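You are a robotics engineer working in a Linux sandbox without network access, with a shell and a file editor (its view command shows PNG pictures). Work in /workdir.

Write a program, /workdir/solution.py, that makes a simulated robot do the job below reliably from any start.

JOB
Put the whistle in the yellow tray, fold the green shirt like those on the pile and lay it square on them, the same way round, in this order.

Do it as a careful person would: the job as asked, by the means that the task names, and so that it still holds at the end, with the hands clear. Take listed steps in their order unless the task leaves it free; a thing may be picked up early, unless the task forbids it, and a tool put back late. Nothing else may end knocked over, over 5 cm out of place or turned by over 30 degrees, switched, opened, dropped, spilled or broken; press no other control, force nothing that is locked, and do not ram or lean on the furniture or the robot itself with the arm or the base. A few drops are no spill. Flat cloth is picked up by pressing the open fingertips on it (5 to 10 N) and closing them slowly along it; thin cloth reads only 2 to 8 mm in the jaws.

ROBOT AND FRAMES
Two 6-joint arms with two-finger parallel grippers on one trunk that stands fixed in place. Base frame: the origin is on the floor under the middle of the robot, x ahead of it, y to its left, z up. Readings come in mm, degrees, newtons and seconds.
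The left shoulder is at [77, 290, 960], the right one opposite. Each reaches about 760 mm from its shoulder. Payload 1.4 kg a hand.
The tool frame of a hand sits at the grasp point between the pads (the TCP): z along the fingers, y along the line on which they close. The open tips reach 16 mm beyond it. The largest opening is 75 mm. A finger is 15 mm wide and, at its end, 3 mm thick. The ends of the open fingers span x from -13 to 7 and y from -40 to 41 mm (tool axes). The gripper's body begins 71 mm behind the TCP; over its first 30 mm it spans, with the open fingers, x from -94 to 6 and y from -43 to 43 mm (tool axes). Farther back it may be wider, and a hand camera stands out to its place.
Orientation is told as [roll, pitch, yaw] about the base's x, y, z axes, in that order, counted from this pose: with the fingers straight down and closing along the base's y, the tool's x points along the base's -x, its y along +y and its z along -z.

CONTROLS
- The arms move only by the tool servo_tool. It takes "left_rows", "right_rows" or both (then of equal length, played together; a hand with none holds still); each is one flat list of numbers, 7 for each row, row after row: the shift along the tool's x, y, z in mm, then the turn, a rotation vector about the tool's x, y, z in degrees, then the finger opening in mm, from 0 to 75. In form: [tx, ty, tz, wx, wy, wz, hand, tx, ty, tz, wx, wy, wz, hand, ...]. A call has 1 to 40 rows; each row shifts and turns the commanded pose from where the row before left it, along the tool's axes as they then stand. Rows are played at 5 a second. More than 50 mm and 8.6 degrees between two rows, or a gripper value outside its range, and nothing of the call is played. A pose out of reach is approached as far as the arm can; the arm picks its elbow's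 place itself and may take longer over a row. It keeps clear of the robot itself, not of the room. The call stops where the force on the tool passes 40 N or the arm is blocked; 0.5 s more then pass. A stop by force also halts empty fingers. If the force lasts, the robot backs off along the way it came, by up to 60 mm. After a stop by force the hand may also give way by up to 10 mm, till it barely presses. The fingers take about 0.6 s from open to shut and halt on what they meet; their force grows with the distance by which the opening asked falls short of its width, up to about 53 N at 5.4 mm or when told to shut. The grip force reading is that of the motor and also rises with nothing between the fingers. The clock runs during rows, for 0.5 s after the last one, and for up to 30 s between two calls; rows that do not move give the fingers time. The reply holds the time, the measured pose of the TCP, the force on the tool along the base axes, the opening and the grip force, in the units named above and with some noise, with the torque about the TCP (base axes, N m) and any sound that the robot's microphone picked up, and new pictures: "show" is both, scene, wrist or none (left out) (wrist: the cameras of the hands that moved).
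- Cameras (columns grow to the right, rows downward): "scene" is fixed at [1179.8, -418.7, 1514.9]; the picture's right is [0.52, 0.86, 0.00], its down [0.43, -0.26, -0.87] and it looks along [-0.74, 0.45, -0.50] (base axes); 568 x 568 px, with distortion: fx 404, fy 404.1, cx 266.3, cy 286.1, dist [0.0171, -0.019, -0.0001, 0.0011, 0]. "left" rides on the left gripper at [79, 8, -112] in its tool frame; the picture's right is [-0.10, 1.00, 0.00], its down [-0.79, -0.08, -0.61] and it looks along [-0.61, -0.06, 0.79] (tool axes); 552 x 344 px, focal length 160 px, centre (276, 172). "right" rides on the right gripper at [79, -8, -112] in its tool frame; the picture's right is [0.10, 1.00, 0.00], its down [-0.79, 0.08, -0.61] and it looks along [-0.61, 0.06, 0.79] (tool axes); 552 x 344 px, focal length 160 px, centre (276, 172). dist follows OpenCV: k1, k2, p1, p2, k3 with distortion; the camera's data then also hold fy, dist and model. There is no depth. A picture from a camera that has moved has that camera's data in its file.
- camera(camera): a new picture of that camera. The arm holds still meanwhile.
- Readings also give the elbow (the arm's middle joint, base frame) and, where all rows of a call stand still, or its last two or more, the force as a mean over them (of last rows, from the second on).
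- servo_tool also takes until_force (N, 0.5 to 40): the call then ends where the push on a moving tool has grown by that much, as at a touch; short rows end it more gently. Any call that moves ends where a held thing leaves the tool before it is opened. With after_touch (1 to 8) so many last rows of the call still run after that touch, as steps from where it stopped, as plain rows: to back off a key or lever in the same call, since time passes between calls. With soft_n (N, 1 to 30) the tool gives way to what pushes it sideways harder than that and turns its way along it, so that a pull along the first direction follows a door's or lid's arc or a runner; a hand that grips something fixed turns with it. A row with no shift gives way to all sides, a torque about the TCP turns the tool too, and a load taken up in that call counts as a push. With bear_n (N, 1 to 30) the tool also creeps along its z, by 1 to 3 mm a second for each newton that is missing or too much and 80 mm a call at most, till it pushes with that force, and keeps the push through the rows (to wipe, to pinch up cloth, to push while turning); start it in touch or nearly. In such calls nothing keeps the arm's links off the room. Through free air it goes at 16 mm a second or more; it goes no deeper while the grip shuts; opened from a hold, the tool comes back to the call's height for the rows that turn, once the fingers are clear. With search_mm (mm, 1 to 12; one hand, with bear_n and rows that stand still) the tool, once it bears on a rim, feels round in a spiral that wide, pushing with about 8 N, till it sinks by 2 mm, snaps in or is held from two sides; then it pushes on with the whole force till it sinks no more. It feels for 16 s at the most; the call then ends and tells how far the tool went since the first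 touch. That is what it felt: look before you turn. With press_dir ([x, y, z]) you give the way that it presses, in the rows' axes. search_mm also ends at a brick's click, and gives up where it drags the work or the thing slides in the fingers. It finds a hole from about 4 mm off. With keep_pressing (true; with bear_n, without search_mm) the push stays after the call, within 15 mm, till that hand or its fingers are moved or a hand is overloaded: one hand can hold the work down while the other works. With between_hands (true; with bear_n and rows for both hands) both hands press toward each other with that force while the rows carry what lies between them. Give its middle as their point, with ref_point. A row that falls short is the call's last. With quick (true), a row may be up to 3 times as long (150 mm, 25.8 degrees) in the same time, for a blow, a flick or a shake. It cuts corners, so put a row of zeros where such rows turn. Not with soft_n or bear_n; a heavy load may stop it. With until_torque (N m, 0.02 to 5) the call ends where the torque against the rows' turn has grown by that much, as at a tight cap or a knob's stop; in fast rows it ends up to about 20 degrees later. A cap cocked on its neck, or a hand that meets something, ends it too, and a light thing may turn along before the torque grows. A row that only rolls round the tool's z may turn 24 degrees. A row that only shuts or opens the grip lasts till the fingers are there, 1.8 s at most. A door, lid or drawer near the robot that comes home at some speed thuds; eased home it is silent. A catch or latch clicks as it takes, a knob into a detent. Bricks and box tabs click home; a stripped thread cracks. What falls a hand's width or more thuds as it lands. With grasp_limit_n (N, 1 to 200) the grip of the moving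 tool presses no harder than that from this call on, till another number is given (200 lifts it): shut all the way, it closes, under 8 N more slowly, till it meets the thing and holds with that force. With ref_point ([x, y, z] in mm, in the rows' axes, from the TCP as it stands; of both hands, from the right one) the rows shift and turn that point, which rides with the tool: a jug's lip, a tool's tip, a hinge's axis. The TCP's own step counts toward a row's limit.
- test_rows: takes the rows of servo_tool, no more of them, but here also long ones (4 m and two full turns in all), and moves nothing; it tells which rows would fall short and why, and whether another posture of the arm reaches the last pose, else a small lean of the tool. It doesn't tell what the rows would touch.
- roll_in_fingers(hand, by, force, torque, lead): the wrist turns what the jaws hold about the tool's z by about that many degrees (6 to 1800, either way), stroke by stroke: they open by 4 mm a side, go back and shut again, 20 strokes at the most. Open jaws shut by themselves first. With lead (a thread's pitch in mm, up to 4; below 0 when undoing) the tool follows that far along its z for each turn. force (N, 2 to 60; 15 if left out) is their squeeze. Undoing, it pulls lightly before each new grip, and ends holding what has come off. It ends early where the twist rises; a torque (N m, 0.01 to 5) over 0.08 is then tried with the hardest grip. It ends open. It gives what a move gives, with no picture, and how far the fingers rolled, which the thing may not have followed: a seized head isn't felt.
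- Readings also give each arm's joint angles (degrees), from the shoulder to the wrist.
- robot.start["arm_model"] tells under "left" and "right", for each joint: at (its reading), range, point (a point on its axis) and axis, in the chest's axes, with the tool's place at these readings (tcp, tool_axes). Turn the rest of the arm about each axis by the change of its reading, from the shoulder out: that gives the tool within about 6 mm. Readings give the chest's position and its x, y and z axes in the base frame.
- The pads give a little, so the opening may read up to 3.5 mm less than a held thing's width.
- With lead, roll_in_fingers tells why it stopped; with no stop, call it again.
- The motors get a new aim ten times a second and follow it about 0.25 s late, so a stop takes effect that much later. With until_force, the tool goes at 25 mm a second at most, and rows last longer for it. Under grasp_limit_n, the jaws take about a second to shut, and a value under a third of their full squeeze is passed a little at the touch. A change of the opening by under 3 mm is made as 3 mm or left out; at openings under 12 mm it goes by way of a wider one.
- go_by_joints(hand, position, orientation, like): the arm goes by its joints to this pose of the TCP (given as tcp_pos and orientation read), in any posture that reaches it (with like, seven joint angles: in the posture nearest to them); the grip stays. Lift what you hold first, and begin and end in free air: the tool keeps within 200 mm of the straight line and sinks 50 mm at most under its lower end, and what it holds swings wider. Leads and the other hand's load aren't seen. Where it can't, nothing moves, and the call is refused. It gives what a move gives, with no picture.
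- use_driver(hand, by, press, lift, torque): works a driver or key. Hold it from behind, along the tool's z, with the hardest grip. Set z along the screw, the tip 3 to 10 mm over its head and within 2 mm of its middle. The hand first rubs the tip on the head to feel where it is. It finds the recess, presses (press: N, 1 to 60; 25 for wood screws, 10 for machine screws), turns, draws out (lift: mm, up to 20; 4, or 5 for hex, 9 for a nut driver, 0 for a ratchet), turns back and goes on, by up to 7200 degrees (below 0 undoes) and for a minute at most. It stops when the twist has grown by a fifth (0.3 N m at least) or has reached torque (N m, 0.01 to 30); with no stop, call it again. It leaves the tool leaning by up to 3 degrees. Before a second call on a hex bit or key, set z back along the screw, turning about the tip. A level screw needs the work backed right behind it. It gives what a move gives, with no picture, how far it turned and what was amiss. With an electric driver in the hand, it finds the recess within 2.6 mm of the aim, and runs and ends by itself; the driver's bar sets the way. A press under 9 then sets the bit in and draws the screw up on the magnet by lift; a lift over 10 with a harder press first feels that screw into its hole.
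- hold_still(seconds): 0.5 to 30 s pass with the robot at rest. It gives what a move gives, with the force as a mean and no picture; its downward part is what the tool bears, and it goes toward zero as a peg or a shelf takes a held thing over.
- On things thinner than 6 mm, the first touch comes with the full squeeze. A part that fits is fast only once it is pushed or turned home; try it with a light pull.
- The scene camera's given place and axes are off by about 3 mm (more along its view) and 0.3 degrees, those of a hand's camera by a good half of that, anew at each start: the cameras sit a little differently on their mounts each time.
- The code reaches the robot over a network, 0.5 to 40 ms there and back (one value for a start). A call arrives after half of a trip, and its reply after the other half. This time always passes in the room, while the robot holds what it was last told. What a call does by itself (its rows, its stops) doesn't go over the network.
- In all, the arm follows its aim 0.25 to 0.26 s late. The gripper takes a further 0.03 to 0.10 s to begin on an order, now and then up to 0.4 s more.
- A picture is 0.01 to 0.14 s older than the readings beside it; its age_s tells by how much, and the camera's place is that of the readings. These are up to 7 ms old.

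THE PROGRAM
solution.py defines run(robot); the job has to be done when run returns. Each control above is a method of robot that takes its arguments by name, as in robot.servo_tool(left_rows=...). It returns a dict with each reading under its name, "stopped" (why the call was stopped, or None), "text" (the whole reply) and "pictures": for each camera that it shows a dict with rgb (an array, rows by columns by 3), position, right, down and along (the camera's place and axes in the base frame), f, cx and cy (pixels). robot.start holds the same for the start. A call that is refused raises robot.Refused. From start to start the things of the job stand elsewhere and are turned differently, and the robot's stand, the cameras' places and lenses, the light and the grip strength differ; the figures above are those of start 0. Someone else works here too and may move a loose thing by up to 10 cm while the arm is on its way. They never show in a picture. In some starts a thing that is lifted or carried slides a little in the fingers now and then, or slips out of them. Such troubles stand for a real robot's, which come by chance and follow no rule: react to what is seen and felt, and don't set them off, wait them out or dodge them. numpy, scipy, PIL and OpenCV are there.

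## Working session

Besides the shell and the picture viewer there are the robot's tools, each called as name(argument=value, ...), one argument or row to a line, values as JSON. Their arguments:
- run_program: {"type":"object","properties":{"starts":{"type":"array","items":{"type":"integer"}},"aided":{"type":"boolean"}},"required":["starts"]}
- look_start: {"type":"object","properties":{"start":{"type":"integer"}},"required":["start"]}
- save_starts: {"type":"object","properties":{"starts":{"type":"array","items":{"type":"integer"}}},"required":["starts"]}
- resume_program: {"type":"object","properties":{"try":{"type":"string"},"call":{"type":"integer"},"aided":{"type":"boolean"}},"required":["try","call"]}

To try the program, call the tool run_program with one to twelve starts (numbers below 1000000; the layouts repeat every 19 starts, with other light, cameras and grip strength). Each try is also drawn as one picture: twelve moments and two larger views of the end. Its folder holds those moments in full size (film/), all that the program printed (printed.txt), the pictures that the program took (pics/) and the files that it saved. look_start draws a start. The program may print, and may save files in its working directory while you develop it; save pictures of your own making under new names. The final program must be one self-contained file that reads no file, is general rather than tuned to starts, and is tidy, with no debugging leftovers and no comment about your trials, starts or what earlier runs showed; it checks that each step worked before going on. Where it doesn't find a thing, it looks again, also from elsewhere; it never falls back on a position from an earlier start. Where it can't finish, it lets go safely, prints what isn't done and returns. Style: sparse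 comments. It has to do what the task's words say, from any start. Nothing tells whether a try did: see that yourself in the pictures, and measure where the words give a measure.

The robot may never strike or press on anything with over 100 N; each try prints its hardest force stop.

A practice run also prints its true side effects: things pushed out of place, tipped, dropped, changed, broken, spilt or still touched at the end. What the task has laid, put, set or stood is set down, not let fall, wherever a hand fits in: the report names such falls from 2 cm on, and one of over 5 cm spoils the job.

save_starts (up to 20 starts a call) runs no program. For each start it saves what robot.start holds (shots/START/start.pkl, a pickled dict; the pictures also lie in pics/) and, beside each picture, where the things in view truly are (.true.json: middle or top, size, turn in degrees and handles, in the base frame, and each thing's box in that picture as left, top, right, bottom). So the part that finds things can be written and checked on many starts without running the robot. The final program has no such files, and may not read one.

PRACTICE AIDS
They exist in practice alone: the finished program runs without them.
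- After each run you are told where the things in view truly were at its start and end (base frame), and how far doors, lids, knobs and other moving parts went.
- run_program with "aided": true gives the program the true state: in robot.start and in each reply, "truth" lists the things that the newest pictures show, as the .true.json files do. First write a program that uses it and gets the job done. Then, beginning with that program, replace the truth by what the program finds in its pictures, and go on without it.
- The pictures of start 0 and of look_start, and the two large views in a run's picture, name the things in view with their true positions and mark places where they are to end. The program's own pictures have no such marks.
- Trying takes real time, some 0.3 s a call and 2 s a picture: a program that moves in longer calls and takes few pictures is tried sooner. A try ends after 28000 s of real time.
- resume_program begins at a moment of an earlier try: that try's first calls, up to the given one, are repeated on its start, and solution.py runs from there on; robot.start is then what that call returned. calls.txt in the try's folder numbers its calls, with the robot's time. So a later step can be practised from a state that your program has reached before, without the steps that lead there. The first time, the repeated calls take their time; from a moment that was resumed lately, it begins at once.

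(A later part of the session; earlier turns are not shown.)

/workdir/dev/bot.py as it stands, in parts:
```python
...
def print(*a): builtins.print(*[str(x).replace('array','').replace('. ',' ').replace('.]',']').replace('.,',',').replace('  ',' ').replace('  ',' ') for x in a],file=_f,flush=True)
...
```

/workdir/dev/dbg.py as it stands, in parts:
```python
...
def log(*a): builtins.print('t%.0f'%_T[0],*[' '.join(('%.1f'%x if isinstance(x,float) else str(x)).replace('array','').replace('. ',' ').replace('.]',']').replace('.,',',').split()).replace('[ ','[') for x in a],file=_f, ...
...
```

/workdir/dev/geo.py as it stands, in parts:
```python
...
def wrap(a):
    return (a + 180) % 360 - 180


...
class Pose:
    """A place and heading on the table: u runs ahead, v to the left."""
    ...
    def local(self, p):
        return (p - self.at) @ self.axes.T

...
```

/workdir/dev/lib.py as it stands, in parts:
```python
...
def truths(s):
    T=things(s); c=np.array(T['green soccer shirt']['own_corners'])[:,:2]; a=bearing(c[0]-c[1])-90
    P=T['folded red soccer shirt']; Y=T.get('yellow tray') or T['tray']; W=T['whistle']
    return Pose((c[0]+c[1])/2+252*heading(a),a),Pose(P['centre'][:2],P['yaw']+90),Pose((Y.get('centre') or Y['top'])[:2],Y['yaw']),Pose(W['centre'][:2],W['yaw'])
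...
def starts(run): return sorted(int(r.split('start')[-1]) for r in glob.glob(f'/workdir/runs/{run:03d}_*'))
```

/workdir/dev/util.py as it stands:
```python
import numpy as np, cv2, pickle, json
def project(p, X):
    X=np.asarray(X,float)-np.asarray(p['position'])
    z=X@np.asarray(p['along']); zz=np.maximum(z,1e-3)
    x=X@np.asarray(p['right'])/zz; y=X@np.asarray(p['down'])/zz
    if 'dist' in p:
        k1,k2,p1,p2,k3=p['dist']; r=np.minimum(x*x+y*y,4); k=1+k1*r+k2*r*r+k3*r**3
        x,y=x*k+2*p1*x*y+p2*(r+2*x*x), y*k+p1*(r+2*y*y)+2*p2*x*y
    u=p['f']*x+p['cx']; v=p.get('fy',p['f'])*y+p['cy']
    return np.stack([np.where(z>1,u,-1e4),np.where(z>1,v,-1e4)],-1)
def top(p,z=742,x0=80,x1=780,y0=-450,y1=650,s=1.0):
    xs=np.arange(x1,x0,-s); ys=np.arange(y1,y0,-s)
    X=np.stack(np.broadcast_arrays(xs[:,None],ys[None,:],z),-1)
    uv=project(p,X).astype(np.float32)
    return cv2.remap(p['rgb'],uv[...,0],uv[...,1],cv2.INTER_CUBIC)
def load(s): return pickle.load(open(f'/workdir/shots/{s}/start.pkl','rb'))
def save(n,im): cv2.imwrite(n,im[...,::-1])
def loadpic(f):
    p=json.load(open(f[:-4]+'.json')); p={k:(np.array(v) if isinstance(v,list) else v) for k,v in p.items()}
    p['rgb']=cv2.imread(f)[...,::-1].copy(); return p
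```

```bash
cd /workdir/dev; cat > x11.py <<'E'
exec(open('lib.py').read())
for RUN in (16,17,18,19):
  for s in starts(RUN):
    T=open(f'/workdir/runs/{RUN:03d}_start{s}/log.txt').read(); W=truths(s)[3]
    g=lambda m:Pose((float(m[0]),float(m[1])),float(m[2]))
    w=g(re.findall(r' whistle \[?.*?\((\S+) (\S+) (\S+)d f\S+\)\]?\n',T)[-1]); sn=g(re.findall(r'seen \((\S+) (\S+) (\S+)d',T)[-1]); gr=re.findall(r'grasped \[(\S+) (\S+) \S+\] (\S+)',T)[-1]
    print(s,W.local(w.at),'%.0f'%wrap(w.yaw-W.yaw),W.local(sn.at),'%.0f'%wrap(sn.yaw-W.yaw),W.local(np.array([float(gr[0]),float(gr[1])])),gr[2],end=' | ')
E
python x11.py | sed 's/\. / /g; s/\.\]/]/g; s/  */ /g; s/\[ /[/g'; echo; for f in ../runs/01[5-9]*/log.txt; do grep -A1 "left the tool" $f | grep -v TEXT | cut -d' ' -f2 ; done | sort | uniq -c
```

```text
28 [-18 -1] 18 [-8 4] 16 [-11 2] 21.8 | 33 [2 8] 13 [-9 0] 14 [-3 1] 21.8 | 41 [-4 4] 21 [-13 2] 16 [-4 3] 21.8 | 46 [-4 -0] 10 [-9 1] 15 [-2 3] 21.8 | 48 [-16 10] 5 [8 -2] 7 [-6 -1] 21.8 | 50 [-12 0] 29 [-14 1] 21 [-10 4] 21.6 | 51 [-11 -3] 15 [-8 -1] 16 [-6 -0] 22.1 | 53 [-9 2] 19 [-11 -2] 17 [-5 -0] 22.0 | 54 [3 2] 33 [-11 1] 19 [-3 10] 21.4 | 55 [5 11] -149 [-13 2] 18 [-1 11] 21.3 | 56 [-9 5] 12 [-15 -4] 17 [-4 1] 19.8 | 33 [1 8] 13 [-9 0] 14 [-3 1] 21.8 | 53 [-9 2] 20 [-10 -1] 17 [-5 2] 21.7 | 55 [5 11] -149 [-11 2] 17 [0 9] 21.3 | 56 [-9 5] 12 [-15 -5] 17 [-5 -1] 20.5 | 57 [-9 2] 22 [-8 2] 17 [-4 4] 21.2 | 58 [-1 9] 30 [-12 3] 20 [-1 9] 21.3 | 59 [-16 -2] 22 [-11 2] 18 [-9 1] 21.8 | 61 [-6 -1] 15 [-10 -5] 16 [-4 -5] 21.8 | 62 [-11 6] 20 [-8 0] 11 [-0 6] 55.4 | 63 [-16 8] 6 [-13 1] 15 [-9 0] 21.7 | 64 [-8 -5] 16 [-9 5] 14 [-8 5] 21.7 | 68 [5 -0] -2 [-15 6] 11 [5 9] 21.8 | 100 [-8 5] 6 [3 5] 4 [-4 9] 22.1 | 101 [-2 1] 6 [-11 -2] 14 [-1 1] 21.4 | 102 [-15 0] 23 [-13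 3] 17 [-10 4] 21.6 | 103 [-9 -3] 19 [-11 2] 18 [-7 3] 21.9 | 104 [0 0] 1 [-17 2] 13 [-4 2] 21.6 | 105 [-17 -0] 28 [-9 4] 21 [-9 4] 21.6 | 106 [-5 2] 12 [-11 -0] 14 [-3 -1] 21.9 | 107 [-12 7] 24 [-9 7] 20 [-7 8] 21.2 | 108 [-10 -3] -156 [-5 -2] 19 [-3 3] 20.1 | 109 [-15 3] 12 [-13 -1] 14 [-7 1] 21.7 | 110 [0 -1] 36 [-5 2] 21 [-2 6] 21.3 | 111 [-9 2] 14 [-11 0] 15 [-4 4] 21.8 | 112 [8 16] -148 [-11 5] 17 [2 11] 15.1 | 113 [-11 2] 14 [-14 -6] 18 [-7 -4] 20.8 | 114 [-10 7] -140 [-12 1] 23 [-5 5] 6.0 | 115 [-7 9] 25 [-14 3] 21 [-5 10] 22.1 | 116 [-9 8] 23 [-12 2] 18 [-4 3] 21.4 | 117 [-6 0] 15 [-8 1] 16 [-1 2] 22.0 | 118 [8 -9] 175 [-8 -4] 13 [2 -0] 21.8 | 119 [3 -3] 3 [1 1] 4 [4 -2] 6.5 | 120 [-8 4] 15 [-15 -0] 16 [-8 4] 21.8 | 121 [-6 9] 28 [-11 3] 17 [-3 5] 21.3 | 122 [-7 4] 20 [-13 -2] 17 [-4 1] 21.8 | 123 [-14 6] 12 [-10 3] 13 [-8 2] 22.0 | 
      1 --
      1 grasped
     15 pinch
```

```bash
cd /workdir; ls dev; wc -l dev/*.py solution.py; cat dev/mk.sh; cat dev/geo.py dev/dbg.py
```

```text
arms.py
arms012.py
arms013.py
arms019.py
avg.py
base.py
bot.py
cal.py
dbg.py
e1.py
e2.py
e3.py
e4.py
e5.py
e6.py
e7.py
e8.py
e9.py
ed.py
fake.py
feas.py
fitcol.py
geo.py
grid.py
halves.py
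job.py
job012.py
job013.py
job016.py
job017.py
job018.py
job019.py
kin.py
lay.py
lib.py
m0.png
m1.png
m2.png
m3.png
mk.sh
plan.py
res.py
see.py
see012.py
see013.py
see017.py
sheet.py
summ.py
t.png
t1.png
t2.png
t3.png
tcal.py
tilt.py
tsee.py
twh.py
util.py
var.py
x1.py
x10.py
x11.py
x2.py
x3.py
x4.py
x5.py
x6.py
x7.py
x8.py
x9.py
   257 dev/arms.py
   204 dev/arms012.py
   219 dev/arms013.py
   249 dev/arms019.py
    23 dev/avg.py
   149 dev/base.py
    98 dev/bot.py
    36 dev/cal.py
    45 dev/dbg.py
    20 dev/e1.py
    37 dev/e2.py
    25 dev/e3.py
    26 dev/e4.py
    58 dev/e5.py
    31 dev/e6.py
    27 dev/e7.py
    33 dev/e8.py
    14 dev/e9.py
     2 dev/ed.py
    48 dev/fake.py
    19 dev/feas.py
    49 dev/fitcol.py
    71 dev/geo.py
    27 dev/grid.py
    10 dev/halves.py
   397 dev/job.py
   217 dev/job012.py
   356 dev/job013.py
   381 dev/job016.py
   388 dev/job017.py
   390 dev/job018.py
   397 dev/job019.py
    39 dev/kin.py
     7 dev/lay.py
    26 dev/lib.py
    68 dev/plan.py
    11 dev/res.py
   197 dev/see.py
   175 dev/see012.py
   202 dev/see013.py
   191 dev/see017.py
    22 dev/sheet.py
    11 dev/summ.py
    19 dev/tcal.py
    19 dev/tilt.py
    12 dev/tsee.py
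     6 dev/twh.py
    20 dev/util.py
    13 dev/var.py
    13 dev/x1.py
    13 dev/x10.py
     7 dev/x11.py
    14 dev/x2.py
    11 dev/x3.py
    28 dev/x4.py
    15 dev/x5.py
     7 dev/x6.py
    15 dev/x7.py
    24 dev/x8.py
    12 dev/x9.py
   994 solution.py
  6494 total
cd /workdir/dev; cat geo.py dbg.py see.py arms.py cal.py job.py > ../solution.py
from collections import Counter
from contextlib import suppress

import cv2
import numpy as np
from scipy import ndimage
from scipy.optimize import least_squares, minimize
from scipy.spatial.transform import Rotation

L, R = 'left', 'right'
HANDS = (L, R)
OTHER = {L: R, R: L}
UP = np.array([0, 0, 1.])
DOWNWARD = np.diag([-1., 1, -1])
TABLE, RIM, PILE_TOP = 740, 766, 780


class Trouble(Exception):
    pass


def dot(a, b):
    return (a * b).sum(-1)


def norm(a):
    return np.sqrt(dot(a, a))


def unit(a):
    return a / np.maximum(norm(a), 1e-9)[..., None]


def wrap(a):
    return (a + 180) % 360 - 180


def heading(a):
    return np.array([np.cos(np.radians(a)), np.sin(np.radians(a))])


def bearing(d):
    return np.degrees(np.arctan2(d[1], d[0]))


def matrix(w):
    return Rotation.from_rotvec(w, degrees=True).as_matrix()


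def rotvec(m):
    return Rotation.from_matrix(m).as_rotvec(degrees=True)


class Pose:
    """A place and heading on the table: u runs ahead, v to the left."""

    def __init__(self, at, yaw, fit=1.):
        self.at, self.yaw, self.fit = np.array(at, float), float(yaw), fit
        self.axes = np.array([heading(yaw), heading(yaw + 90)])

    def __call__(self, u, v, z=None):
        p = self.at + np.array([u, v]) @ self.axes
        return p if z is None else np.append(p, z)

    def local(self, p):
        return (p - self.at) @ self.axes.T

    def moved(self, u, v, turn=0):
        return Pose(self(u, v), self.yaw + turn, self.fit)


import builtins, time
np.set_printoptions(precision=0,suppress=True,linewidth=200)
_f=open('log.txt','w'); _T=[0]
Pose.__repr__=lambda s:'(%.0f %.0f %.0fd f%.2f)'%(*s.at,s.yaw,s.fit)
def log(*a): builtins.print('t%.0f'%_T[0],*[' '.join(('%.1f'%x if isinstance(x,float) else str(x)).replace('array','').replace('. ',' ').replace('.]',']').replace('.,',',').split()).replace('[ ','[') for x in a],file=_f,flush=True)
def note(r):
    _T[0]=r['time']
    t=' | '.join(l for l in r['text'].split('\n') if not l.startswith(('left_','right_','time','chest','left joints allow','right joints allow','stops so','pictures')))[:220]
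    if t: log('TEXT',t)
def check_plan(s,paths,att):
    C={h:posture(s.base(h),paths[h],tool_axes(att[h]),s.heaps) for h in paths}
    B={h:C[h][0] if h in C else posture(s.base(h),s.tip(h)[None],s.axes(h)[None])[0] for h in HANDS}
    gap=gaps(B[L],B[R]).min(); bad={h:c[1].max(0) for h,c in C.items() if c[1].max()>5}
    if gap<20 or bad: log('PLAN gap %.0f'%gap,bad,{h:P[-1] for h,P in paths.items()})
def truth(r,name): return next((t for t in r.get('truth',[]) if t['name']==name),None)
def report(r,j):
    t=truth(r,'green soccer shirt'); p=truth(r,'folded red soccer shirt') or truth(j.robot.start,'folded red soccer shirt')
    if t and p:
        P=Pose(p['centre'][:2],p['yaw']+90)
        log('TRUTH corners',*P.local(np.array(t['corners'])[:,:2]),'neck',P.local(np.array(t['neck'][:2])),'top',t['top_z'])
def shot(view,pose,z,name,half=(150,150),box=False,at=(0,0)):
    k=min(half)/150; us=np.arange(half[0],-half[0],-k)+at[0]; vs=np.arange(half[1],-half[1],-k)+at[1]
    uv=np.dstack(np.meshgrid(us,vs,indexing='ij')); X=np.dstack([pose.at+uv@pose.axes,np.full(uv.shape[:2],z)])
    im=cv2.remap(np.ascontiguousarray(view.picture['rgb']),view.pixels(X),None,cv2.INTER_CUBIC)
    px=lambda u,v:(int((vs[0]-v)/k),int((us[0]-u)/k))
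    if box:
        for m,c in ((0,(0,0,255)),(25,(255,0,255))): cv2.rectangle(im,px(99.5+m,90+m),px(-99.5-m,-90-m),c)
        cv2.line(im,px(130,0),px(110,0),(0,0,255))
    cv2.imwrite(name+'.png',im[...,::-1])


import pickle
_K=[]
def keep(r,cam,arms):
    _K.append((cam,{k:v for k,v in r.items() if k!='pictures'},{k:v for k,v in r['pictures'][cam].items() if k!='rgb'},cv2.imencode('.png',r['pictures'][cam]['rgb'])[1] if cam!='scene' else None)); pickle.dump(_K,open('keep.pkl','wb'))
def compare(j):
    t=truth(j.robot.start,'green soccer shirt'); p=truth(j.robot.start,'folded red soccer shirt')
    if t and p:
        c=np.array(t['own_corners'])[:,:2]; a=bearing(c[0]-c[1])-90
        log('map-truth',j.map[SHIRT].at-(c[0]+c[1])/2-252*heading(a),j.map[PILE].at-p['centre'][:2])
_N=[]
def finale(j):
    j.view('scene'); report(_K[-1][1],j); log('cpu',time.process_time())
```

```bash
cd /workdir; cat dev/see.py
```

```text
# ---------------------------------------------------------------- seeing

CELL = 2.
GRID = np.dstack(np.meshgrid(np.arange(80, 780, CELL), np.arange(-500, 620, CELL), indexing='ij'))


def mirrored(half, shift=0):
    return np.array(half + [(u, -v) for u, v in half[::-1]]) + [0, shift]


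def emblem(u=0, v=0):
    ball = 31 * heading(np.arange(0, 360, 20)).T
    return [p + [u, v] for p in (ball, mirrored([(6, 73), (20, 73)]), mirrored([(-20, 73), (-6, 73)]))]


class Model:
    """A coloured outline with pale cut-outs at height z; its sides narrow by taper over their depth."""

    def __init__(self, colour, z, least_fit, solid, cut=(), depth=0, taper=0):
        self.colour, self.z, self.least_fit = colour, z, least_fit
        self.solid, self.cut, self.depth, self.taper = solid, cut, depth, taper

    def kernel(self, yaw, foot):
        n = int((max(norm(p).max() for p in self.solid) + norm(foot)) / CELL) + 15
        mask, axes = np.zeros((2 * n + 1, 2 * n + 1), np.uint8), Pose((0, 0), yaw).axes
        solid = [(1 - t * self.taper) * p @ axes + t * foot for p in self.solid for t in np.linspace(0, 1, 1 + self.depth // 3)]
        for polygons, value in ((solid, 255), ([p @ axes for p in self.cut], 0)):
            for p in polygons:
                cv2.fillPoly(mask, [np.int32((p / CELL + n)[:, ::-1] * 16)], value, cv2.LINE_AA, 4)
        mask = np.float32(mask) / 255
        k = mask - cv2.GaussianBlur(mask, (0, 0), 5)
        return k / (k * (2 * mask - 1)).sum()

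    def match(self, score, yaws, allowed, foot=np.zeros(2)):
        """foot: how far the thing's foot appears shifted against its top."""
        def best(yaw):
            fit = cv2.filter2D(score, -1, self.kernel(yaw, foot), borderType=cv2.BORDER_CONSTANT)
            fit[~allowed] = -1
            i = np.unravel_index(fit.argmax(), fit.shape)
            return Pose(GRID[i], yaw, float(fit[i]))

        pose, step = max(map(best, yaws), key=lambda p: p.fit), yaws[1] - yaws[0]
        while step > 1:
            step /= 2
            pose = max(pose, best(pose.yaw - step), best(pose.yaw + step), key=lambda p: p.fit)
        return pose

    def outline(self, pose, eye):
        """Points of the silhouette as seen from the eye, and their outward normals."""
        corners = pose.at + self.solid[0] @ pose.axes
        sense = np.sign(cv2.contourArea(np.float32(corners), True))
        points, normals = [], []
        for a, b in zip(corners, np.roll(corners, -1, 0)):
            d = unit(b - a)
            normal = sense * np.array([d[1], -d[0]])
            for t in np.arange(8, norm(b - a) - 4, 8):
                top = a + t * d
                foot = top + self.taper * (pose.at - top)
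                outer = normal @ (foot - top + (eye[:2] - foot) * self.depth / (eye[2] - self.z + self.depth)) > 0
                points.append([*foot, self.z - self.depth] if outer else [*top, self.z])
                normals.append(normal)
        return np.array(points), np.array(normals)


# The shirt's origin is the middle of its emblem, and u runs toward the collar.
SHIRT = Model('green', TABLE + 3, .4,
              [mirrored([(-252, 150), (-20, 150), (-38, 186), (48, 234), (147, 50), (134, 20)])], emblem())
PILE = Model('red', PILE_TOP - 1, .2,
             [mirrored([(-91, 70), (-80, 80), (70, 86), (100, 50), (90, 20)], -4)], emblem(-41, -4), depth=12)
TRAY = Model('yellow', RIM, .35, [mirrored([(-54, 47), (-47, 54), (47, 54), (54, 47)])], depth=26, taper=.17)
EMBLEM = Model('pale', None, .3, emblem())


def blobs(mask, least, most):
    labels, _ = ndimage.label(mask)
    areas = np.bincount(labels.ravel()) * CELL ** 2
    return [labels == i for i in range(1, len(areas)) if least < areas[i] < most]


def within(at, distance):
    return norm(GRID - at) < distance


class View:
    """A picture, laid out as maps of level planes. gain turns the robot's errors into the camera's shift and turn."""

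    def __init__(self, picture, gain=np.zeros((6, 24)), errors=np.zeros(24)):
        self.picture, self.gain = picture, gain
        self.correct(gain @ errors)
        rgb = self.plane(TABLE)[(abs(GRID - [440, 50]) < [240, 350]).all(-1)]
        grey = rgb[(rgb.min(1) > .72 * rgb.max(1)) & (rgb.max(1) > 90)]
        self.white = np.median(grey, 0) if len(grey) > 200 else np.full(3, 200, np.float32)

    def correct(self, error):
        p = self.picture
        self.eye = p['position'] + error[:3]
        self.axes = np.array([p['right'], p['down'], p['along']]) @ matrix(error[3:]).T

    def pixels(self, points):
        p = self.picture
        x, y, z = np.moveaxis((points - self.eye) @ self.axes.T, -1, 0)
        x, y = x / np.maximum(z, 1), y / np.maximum(z, 1)
        k1, k2, p1, p2, k3 = p.get('dist', np.zeros(5))
        r = np.minimum(x * x + y * y, 3)
        k = 1 + k1 * r + k2 * r ** 2 + k3 * r ** 3
        x, y = x * k + 2 * p1 * x * y + p2 * (r + 2 * x * x), y * k + p1 * (r + 2 * y * y) + 2 * p2 * x * y
        return np.float32(np.stack([p['f'] * x + p['cx'], p.get('fy', p['f']) * y + p['cy']], -1).clip(-99, 9999))

    def plane(self, z):
        pixels = self.pixels(np.dstack([GRID, np.full(GRID.shape[:2], z)]))
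        return np.float32(cv2.remap(np.ascontiguousarray(self.picture['rgb']), pixels, None, cv2.INTER_CUBIC))

    def colours(self, z):
        def over(a, b, half):
            return np.clip((a - b) / (a + b + .06) / half - .5, 0, 1)

        r, g, b = np.moveaxis(cv2.GaussianBlur(self.plane(z), (0, 0), .6) / self.white, -1, 0)
        maps = {'green': np.minimum(over(g, r, .15), over(g, b, .06)),
                'red': over(r, g, .18) * (r - g > 2 * (g - b)),
                'pink': over(r, g, .09) * (r - g > 2 * (g - b)),
                'yellow': over(g, b, .22) * (g - b > .9 * (r - g)) * (r > .95 * g),
                'blue': np.minimum(over(b, r, .15), over(b, g, .1))}
        maps['pale'] = (1 - np.max([m for k, m in maps.items() if k != 'pink'], 0)) * np.clip(g / .2 - 1.3, 0, 1)
        return {name: np.float32(m) for name, m in maps.items()}

    def moved_to(self, p, z, to):
        """Where a point seen at height z lies if it is truly at another height."""
        return p + (self.eye[:2] - p) * (to - z) / (self.eye[2] - z)

    def find(self, model, near=None):
        maps = self.colours(model.z)
        score = maps[model.colour] - maps['pale'] - maps['blue']
        allowed = (cv2.blur(maps[model.colour], (61, 61)) > .15) & (near is None or within(near, 150))
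        pose = model.match(score, np.arange(0, 90, 15) if model is TRAY else np.arange(-56, 57, 7), allowed)
        if model.depth:
            foot = self.moved_to(pose.at, model.z - model.depth, model.z) - pose.at
            pose = model.match(score, pose.yaw + np.arange(-8, 9, 4), allowed & within(pose.at, 150), foot)
        return pose if pose.fit > model.least_fit else None

    def emblem(self, z, guess):
        maps = self.colours(z)
        inside = ndimage.binary_fill_holes(ndimage.binary_closing(maps['green'] > .5, iterations=6))
        score = maps['pale'] * inside - maps['green']
        pose = EMBLEM.match(score, guess.yaw + np.arange(-40, 41, 8), within(guess.at, 150))
        return pose if pose.fit > EMBLEM.least_fit else None

    def edges(self, z, frame, across, along):
        """The shirt's near and far edges at each v of across, and its right and left edges at each u of along."""
        green = ndimage.binary_opening(self.colours(z)['green'] > .5, iterations=2)
        u, v = frame.local(GRID[ndimage.binary_closing(green, iterations=6) & within(frame.at, 300)]).T

        def spans(a, b, places):
            strips = [a[abs(b - at) < 6] for at in places]
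            return np.array([(s.min(), s.max()) if len(s) else (0, 0) for s in strips]).T

        return (*spans(u, v, across), *spans(v, u, along))

    def whistle(self, pile, near=None):
        """The middle of its barrel, headed along the mouthpiece."""
        z, found = TABLE + 14, []
        maps = self.colours(z)
        ground = np.minimum(1, maps['pale'] + maps['yellow'] + maps['green'])
        free = (GRID[..., 0] > 170) & (near is None or within(near, 160))
        for level in (PILE_TOP, PILE_TOP - 16):
            free &= (abs(pile.local(self.moved_to(GRID, z, level))) > [104, 96]).any(-1)
        for blob in blobs(ndimage.binary_closing(maps['pink'] > .5, iterations=2) & free, 400, 3500):
            cells, depth = GRID[blob], ndimage.distance_transform_edt(blob)
            middle, area = cells.mean(0), len(cells) * CELL ** 2
            if depth.max() * CELL < 7:
                continue
            around = ndimage.binary_dilation(blob, iterations=7) & ~blob
            fit = maps['red'][blob].mean() * ground[around].mean() * np.exp(-np.log(area / 1100) ** 2 / 2)
            barrel = GRID[depth > depth.max() - .8].mean(0)
            axis = np.linalg.eigh(np.cov(cells.T))[1][:, 1]
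            axis = axis if axis @ (middle - barrel) > 0 else -axis
            found.append(Pose(barrel, bearing(axis), fit))
        return max((p for p in found if p.fit > .2), key=lambda p: p.fit, default=None)

    def edge_rays(self, model, pose, reach):
        """Rays to the edges within reach of a thing's outline, with the outline's points and normals in its frame."""
        t, maps = np.arange(-reach - 6, reach + 7.), self.colours(model.z)
        true, n = model.outline(pose, self.eye)
        p = self.moved_to(true[:, :2], true[:, 2:], model.z)
        cells = np.moveaxis((p[:, None] + t[:, None] * n[:, None] - GRID[0, 0]) / CELL, -1, 0)
        inner, outer = (ndimage.uniform_filter1d(ndimage.map_coordinates(m, cells, order=1), 7)
                        for m in (maps[model.colour], maps['pale'] + maps['blue']))
        step, s = inner[:, :-6] * outer[:, 6:], t[3:-3]
        edge = np.c_[p + s[(step * (1 - .3 * abs(s) / reach)).argmax(1), None] * n, np.full(len(p), model.z)]
        found = np.c_[unit(edge - self.eye) @ self.axes.T, pose.local(true[:, :2]), true[:, 2], n @ pose.axes.T]
        return np.split(found[step.max(1) > .5], [3, 6], 1)

    def misses(self, pose, rays, points, normals):
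        """By about how many pixels such rays miss the outline."""
        d = rays @ self.axes
        length = (points[:, 2] - self.eye[2]) / d[:, 2]
        hits = pose.local(self.eye[:2] + length[:, None] * d[:, :2])
        return dot(hits - points[:, :2], normals) * self.picture['f'] / length
```

```bash
cd /workdir; cat dev/arms.py dev/cal.py
```

```text
# ---------------------------------------------------------------- moving
# A hand's attitude is (tilt about x, tilt about y, yaw); its place is that of its fingertips.

BASE = {L: np.array([60, 300., 960]), R: np.array([60, -300., 960])}
RADII = np.array([45, 48, 50, 50, 42, 42, 42, 42, 42, 55, 46, 42, 34, 20, 20, 20, 20, 26, 10, 16, 17.])
PARKED = {L: np.array([300, 430., 930]), R: np.array([300, -440., 930])}
TIP = 16
BAR_FRONT, BAR_TOP = 170, 864
GAP = 32


def tool_axes(attitude):
    flat = attitude.reshape(-1, 3)
    return (matrix(flat * [1, 1, 0]) @ matrix(flat * UP) @ DOWNWARD).reshape(*attitude.shape, 3)


def skeleton(base, tip, axes):
    """The places of shoulder, elbow, knuckle and wrist, their common axis, and the wrist's own axis."""
    x, _, z = np.moveaxis(axes, -1, 0)
    wrist = tip - (TIP + 166.3) * z - 44 * x
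    out = unit((wrist - base) * [1, 1, 0])
    side = np.cross(UP, out)
    link = unit(z - dot(z, side)[..., None] * side)
    knuckle, shoulder = wrist - 74 * link, base + 20 * out
    span, along = norm(knuckle - shoulder), unit(knuckle - shoulder)
    foot = (264 ** 2 + span ** 2 - 252.3 ** 2) / (2 * span)
    rise = np.sqrt(np.maximum(264 ** 2 - foot ** 2, 400))
    elbow = shoulder + foot[..., None] * along + rise[..., None] * np.cross(along, side)
    return shoulder, elbow, knuckle, wrist, side, np.cross(link, side)


def sensitivity(hand, tip, axes, point):
    """Shift and turn of a point on the hand for each of the errors."""
    *pivots, side, normal = skeleton(BASE[hand], tip, axes)
    pivots, hinges = np.array([BASE[hand], *pivots, pivots[-1]]), np.array([UP, side, side, side, normal, axes[:, 2]])
    own = np.block([[np.radians(np.cross(hinges, point - pivots)).T, np.eye(3)], [hinges.T, np.zeros((3, 3))]])
    return own @ np.eye(9, 24, 9 * HANDS.index(hand))


def posture(base, tip, axes, heaps=(), margin=0):
    """Spheres that cover the arm, and by how much it exceeds its reach, ranges and clearances."""
    x, y, z = np.moveaxis(axes, -1, 0)
    shoulder, elbow, knuckle, wrist, side, normal = skeleton(base, tip, axes)
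    tcp, span, link = tip - TIP * z, norm(knuckle - shoulder), unit(wrist - knuckle)
    forearm = unit(knuckle - elbow)
    above = np.cross(forearm, side)
    pitch = np.degrees(np.arctan2(-dot(link, above), dot(link, forearm))) - 13.8
    swing = np.degrees(np.arcsin(dot(z, side).clip(-1, 1)))
    roll = np.degrees(np.arctan2(dot(y, normal), -dot(x, normal)))
    root, body = elbow + 42 * above, tcp - 88 * z - 44 * x
    spheres = np.stack([shoulder + (elbow - shoulder) * t for t in (.1, .4, .7, 1)]
                       + [root + (knuckle - root) * t for t in (0, .2, .4, .6, .8)]
                       + [knuckle, wrist, wrist + 68 * normal, wrist + 45 * z]
                       + [body + s * y + t * x for s in (-21, 21) for t in (-32, 32)]
                       + [tcp - 50 * z - 10 * x, tcp, tcp + 79 * x - 112 * z, tcp + 25 * x - 112 * z], -2)
    end = spheres[..., 9:, :]
    beyond = end[..., ::2] - [BAR_FRONT, BAR_TOP] - margin
    crossbar = (norm(np.maximum(beyond, 0)) + np.minimum(beyond.max(-1), 0) - RADII[9:]).min(-1)
    post = (norm(spheres[..., 3:, :2]) - RADII[3:]).min(-1)
    own = (norm(spheres[..., :4, None, :] - spheres[..., None, 13:, :]) - RADII[:4, None] - RADII[13:]).min((-1, -2))
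    bulk = np.delete(end, [8, 9], -2)
    height = bulk[..., 2] - TABLE
    for middle, radius, top in heaps:
        height = np.minimum(height, np.maximum(bulk[..., 2] - top, norm(bulk[..., :2] - middle) - radius))
    floor = (height - np.delete(RADII[9:], [8, 9])).min(-1)
    excess = [span - 497, 165 - span, abs(pitch) - 80, abs(swing) - 72, abs(roll) - 108,
              14 - crossbar, 70 - post, 15 - own, 18 - floor]
    return spheres, np.maximum(np.stack(excess, -1), 0)


def gaps(a, b):
    squares = dot(a, a)[..., :, None] + dot(b, b)[..., None, :] - 2 * a @ np.swapaxes(b, -1, -2)
    return np.sqrt(np.maximum(squares, 0)) - RADII[:, None] - RADII


class Arms:
    """Plans in true places, which are the readings put right by the errors."""

    def __init__(self, robot):
        self.robot, self.reply, self.errors = robot, robot.start, np.zeros(24)
        self.grip = {h: min(75, self.width(h)) for h in HANDS}
        self.wish = {h: self.attitude(h) for h in HANDS}
        self.heaps, self.caution = [], Counter()

    def width(self, hand):
        return self.reply[hand + '_gripper_width']

    def base(self, hand):
        return BASE[hand] + self.errors[9 * HANDS.index(hand):][6:9]

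    def reading(self, hand):
        axes = Rotation.from_euler('xyz', self.reply[hand + '_orientation'], degrees=True).as_matrix() @ DOWNWARD
        return self.reply[hand + '_tcp_pos'] + TIP * axes[:, 2], axes

    def error(self, hand, tip, axes):
        shift, turn = np.split(sensitivity(hand, tip, axes, tip) @ self.errors, 2)
        return shift, matrix(turn)

    def as_read(self, hand, tip, axes):
        """The reading that brings the hand to this pose, but no nearer to the crossbar than the robot allows."""
        reading = tip, axes
        for _ in range(3):
            shift, turn = self.error(hand, *reading)
            reading = tip - shift, turn.T @ axes
        if tip[2] < BAR_TOP + 20:
            reading[0][0] = max(reading[0][0], BAR_FRONT + 27 + max(0, TIP * reading[1][0, 2]))
        return reading

    def tip(self, hand):
        reading = self.reading(hand)
        return reading[0] + self.error(hand, *reading)[0]

    def axes(self, hand):
        reading = self.reading(hand)
        return self.error(hand, *reading)[1] @ reading[1]

    def attitude(self, hand):
        axes = self.axes(hand)
        tilt = unit(np.cross(-UP, axes[:, 2])) * np.degrees(np.arccos(np.clip(-axes[2, 2], -1, 1)))
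        return tilt + UP * bearing(-(matrix(-tilt) @ axes)[:, 0])

    def servo(self, rows, **options):
        flat = {h + '_rows': np.ravel(r).astype(float).tolist() for h, r in rows.items()}
        self.reply = self.robot.servo_tool(**flat, **options)
        self.grip.update({h: r[-1][6] for h, r in rows.items()})
        note(self.reply)  #DBG

    def optimise(self, paths, guess, wish, weight, level=(), smooth=False):
        """Attitudes along fingertip paths that keep the arms within their ranges and apart."""
        hands = list(paths)
        still = {h: posture(self.base(h), self.tip(h)[None, None], self.axes(h)[None, None])[0]
                 for h in HANDS if h not in paths}
        start = {h: self.attitude(h) for h in hands}
        margin = {h: np.maximum(self.tip(h) - self.reading(h)[0], 0)[::2] + self.caution['body'] for h in hands}
        nudge = np.vstack([np.zeros(3), .01 * np.eye(3)])[:, None]

        def cost(flat):
            attitudes, spheres, costs = dict(zip(hands, flat.reshape(len(hands), -1, 3))), dict(still), {}
            for h in hands:
                q = attitudes[h] + nudge
                axes = tool_axes(q)
                spheres[h], excess = posture(self.base(h), paths[h], axes, self.heaps, margin[h])
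                costs[h] = dot(excess, excess) + dot(weight[h], (q - wish[h]) ** 2)
                costs[h] += (h in level) * (128 * axes[..., 2, 1]) ** 2
            total, gradient = 0, []
            for h in hands:
                lacking = GAP + self.caution['other arm'] - gaps(spheres[h], spheres[OTHER[h]][0])
                close = .5 * (np.maximum(lacking, 0) ** 2).sum((-1, -2))
                total += costs[h][0].sum() + close[0].sum() / len(hands)
                slope = ((costs[h] + close)[1:] - (costs[h] + close)[0]).T / .01
                if smooth:
                    d = np.diff(np.vstack([start[h], attitudes[h]]), axis=0)
                    total += .1 * (d * d).sum()
                    slope += .2 * d
                    slope[:-1] -= .2 * d[1:]
                gradient.append(slope)
            return total, np.ravel(gradient)

        result = minimize(cost, np.ravel([guess[h] for h in hands]), jac=True, method='L-BFGS-B',
                          options={'maxiter': 80, 'ftol': 1e-4})
        return dict(zip(hands, result.x.reshape(len(hands), -1, 3))), result.fun

    def settle(self, places, wish, level=(), firm=.02, seeds=6):
        """The cost and attitudes nearest to the wished ones with which the hands can stand at these places."""
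        random, found = np.random.default_rng(0), []
        paths = {h: np.array([p]) for h, p in places.items()}
        weight = {h: np.array([.01, .01, firm if h in level else .02]) for h in places}
        for i in range(seeds):
            guess = {h: wish[h] + (random.normal(0, [25, 25, 12]) if i else (self.attitude(h) - wish[h]) * [1, 1, 0])
                     for h in places}
            q, cost = self.optimise(paths, guess, wish, weight, level)
            cost += .001 * sum(norm(q[h][0] - self.attitude(h)) ** 2 for h in places)
            found.append((cost, {h: q[h][0] for h in places}))
        return min(found, key=lambda f: f[0])

    def plan(self, ways, wish, end, step):
        corners = {h: np.vstack([self.tip(h), *way]) for h, way in ways.items()}
        lengths = np.max([norm(np.diff(c, axis=0)) for c in corners.values()], 0)
        counts = np.maximum(1, np.ceil(lengths / step)).astype(int)
        last = end
        if len(end) < len(ways):
            last = {**self.settle({h: c[-1] for h, c in corners.items()}, wish, seeds=1)[1], **end}
        turning = slice(max(1, len(counts) - bool(end)))
        counts[0] += max(0, int(max(norm(last[h] - self.attitude(h)) for h in ways) / 8) - counts[turning].sum())
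        t = np.concatenate([i + np.arange(1, n + 1) / n for i, n in enumerate(counts)])
        ramp = np.minimum(1, np.arange(1, len(t) + 1) / counts[turning].sum())[:, None]
        paths = {h: np.stack([np.interp(t, np.arange(len(c)), k) for k in c.T], 1) for h, c in corners.items()}
        guess = {h: self.attitude(h) + ramp * (last[h] - self.attitude(h)) for h in ways}
        wishes = {h: guess[h] if h in end else self.wish[h] + ramp * (wish[h] - self.wish[h]) for h in ways}
        weight = {h: np.tile([.01, .01, .02], (len(t), 1)) for h in ways}
        for h in end:
            weight[h][-1] = 10
        return t, paths, self.optimise(paths, guess, wishes, weight, smooth=True)[0]

    def rows(self, paths, attitudes, grip):
        poses = {h: [self.reading(h)] + [self.as_read(h, *pose) for pose in zip(paths[h], tool_axes(attitudes[h]))]
                 for h in paths}
        rows = {h: [] for h in paths}
        for i in range(min(map(len, paths.values()))):
            steps = {}
            for h in paths:
                (a, axes), (b, to) = poses[h][i:i + 2]
                steps[h] = b - a - TIP * (to - axes)[:, 2], rotvec(axes.T @ to), axes
            n = 1 + int(max(max(norm(shift) / 48.5, norm(turn) / 8.3) for shift, turn, _ in steps.values()))
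            for h, (shift, turn, axes) in steps.items():
                rows[h] += [[*shift @ axes @ matrix(turn * k / n) / n, *turn / n, grip.get(h, self.grip[h])]
                            for k in range(n)]
        return rows

    def play(self, rows):
        count = min(map(len, rows.values()))
        for i in range(0, count, 40):
            self.servo({h: r[i:i + 40] for h, r in rows.items()})
            if self.reply['stopped'] or 'out of reach' in self.reply['text']:
                return False
        return True

    def move(self, ways, wish=None, end=None, grip=None, step=25):
        """Takes the fingertips through the points of ways, leaning the hands as little from wish as need be."""
        end = end or {}
        wish = {**self.wish, **end, **(wish or {})}
        try:
            for attempt in range(5):
                t, paths, attitudes = self.plan(ways, wish, end if attempt < 2 else {}, step)
                check_plan(self, paths, attitudes)  #DBG
                played = self.play(self.rows(paths, attitudes, grip or {}))
                if played or all(norm(self.tip(h) - paths[h][-1]) < 12 for h in ways):
                    self.wish = wish
                    return
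                if self.reply['stopped'] and attempt > 1:
                    break
                self.caution['other arm' if 'other arm' in self.reply['text'] else 'body'] += 11
                done = min(int(t[sum(norm(paths[h] - self.tip(h)) for h in ways).argmin()]), int(t[-1]) - 1)
                ways = {h: way[done:] for h, way in ways.items()}
        finally:
            self.caution.clear()
        raise Trouble(f'a move fell short: {self.reply["stopped"] or "out of reach"}')

    def fingers(self, hands, openings, **options):
        self.servo({h: [[0, 0, 0, 0, 0, 0, w] for w in openings] for h in hands}, **options)

    def let_go(self, hands, opening, then):
        """Opens, draws the fingers back along themselves, and opens further on the way up."""
        self.fingers(hands, [opening / 2, opening, opening])
        self.move({h: [self.tip(h) - 28 * self.axes(h)[:, 2] + 6 * UP] for h in hands}, step=15)
        middle = np.mean([self.tip(h) for h in hands], 0)
        self.move({h: [self.tip(h) - 15 * self.axes(h)[:, 2] + 60 * UP + 15 * unit(self.tip(h) - middle) * (h == L)]
                   for h in hands}, grip={h: then for h in hands})

    def rise(self, hand):
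        return np.append(self.tip(hand)[:2], max(self.tip(hand)[2], 890))

    def park(self):
        self.move({h: [self.rise(h), PARKED[h]] for h in HANDS}, end={h: np.zeros(3) for h in HANDS},
                  grip={L: 75, R: 75}, step=48)


# ---------------------------------------------------------------- calibrating
# The errors: for either arm its six joints' offsets and its base's shift, then the scene camera's shift and turn.

SPREAD = np.array([.8, 1, 1, 3, 2, 2, 30, 30, 30] * 2 + [3, 3, 3, .3, .3, .3])
SCENE_GAIN = np.eye(6, 24, 18)


def adjust(views, marks):
    """The errors, and the things' poses, with which their outlines fall on their edges in all views."""
    homes = {h: BASE[h] + [300, 0, -30] for h in HANDS}
    at_home = np.vstack([sensitivity(h, p, DOWNWARD, p)[:3] for h, p in homes.items()])
    spread = np.r_[SPREAD, [20, 20, 6] * len(marks), [2, 2, 2, .4, .4, .3] * len(views)]

    def unpack(x):
        errors, moves, slacks = np.split(x * spread, [24, 24 + 3 * len(marks)])
        for view, slack in zip(views, slacks.reshape(-1, 6)):
            view.correct(view.gain @ errors + slack)
        return errors, {model: marks[model].moved(*move) for model, move in zip(marks, moves.reshape(-1, 3))}

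    def misfit(x):
        errors, poses = unpack(x)
        misses = np.concatenate([view.misses(poses[model], *rays) for view, model, rays in found])
        tempered = misses / (1 + (12 * misses / reach) ** 2) ** .25
        return np.r_[tempered, x, (at_home @ errors - [5, 1, 3] * 2) / 3]

    x = np.zeros(len(spread))
    for reach in (60, 40, 24, 12, 6):
        poses = unpack(x)[1]
        found = [(view, model, view.edge_rays(model, poses[model], reach)) for view in views for model in marks]
        x = least_squares(misfit, x, ftol=1e-3).x
    errors, poses = unpack(x)
    agreeing = [sum((abs(v.misses(poses[model], *rays)) < 1.5).sum() for v, model, rays in found if v is view)
                for view in views]
    return errors, poses, agreeing
```

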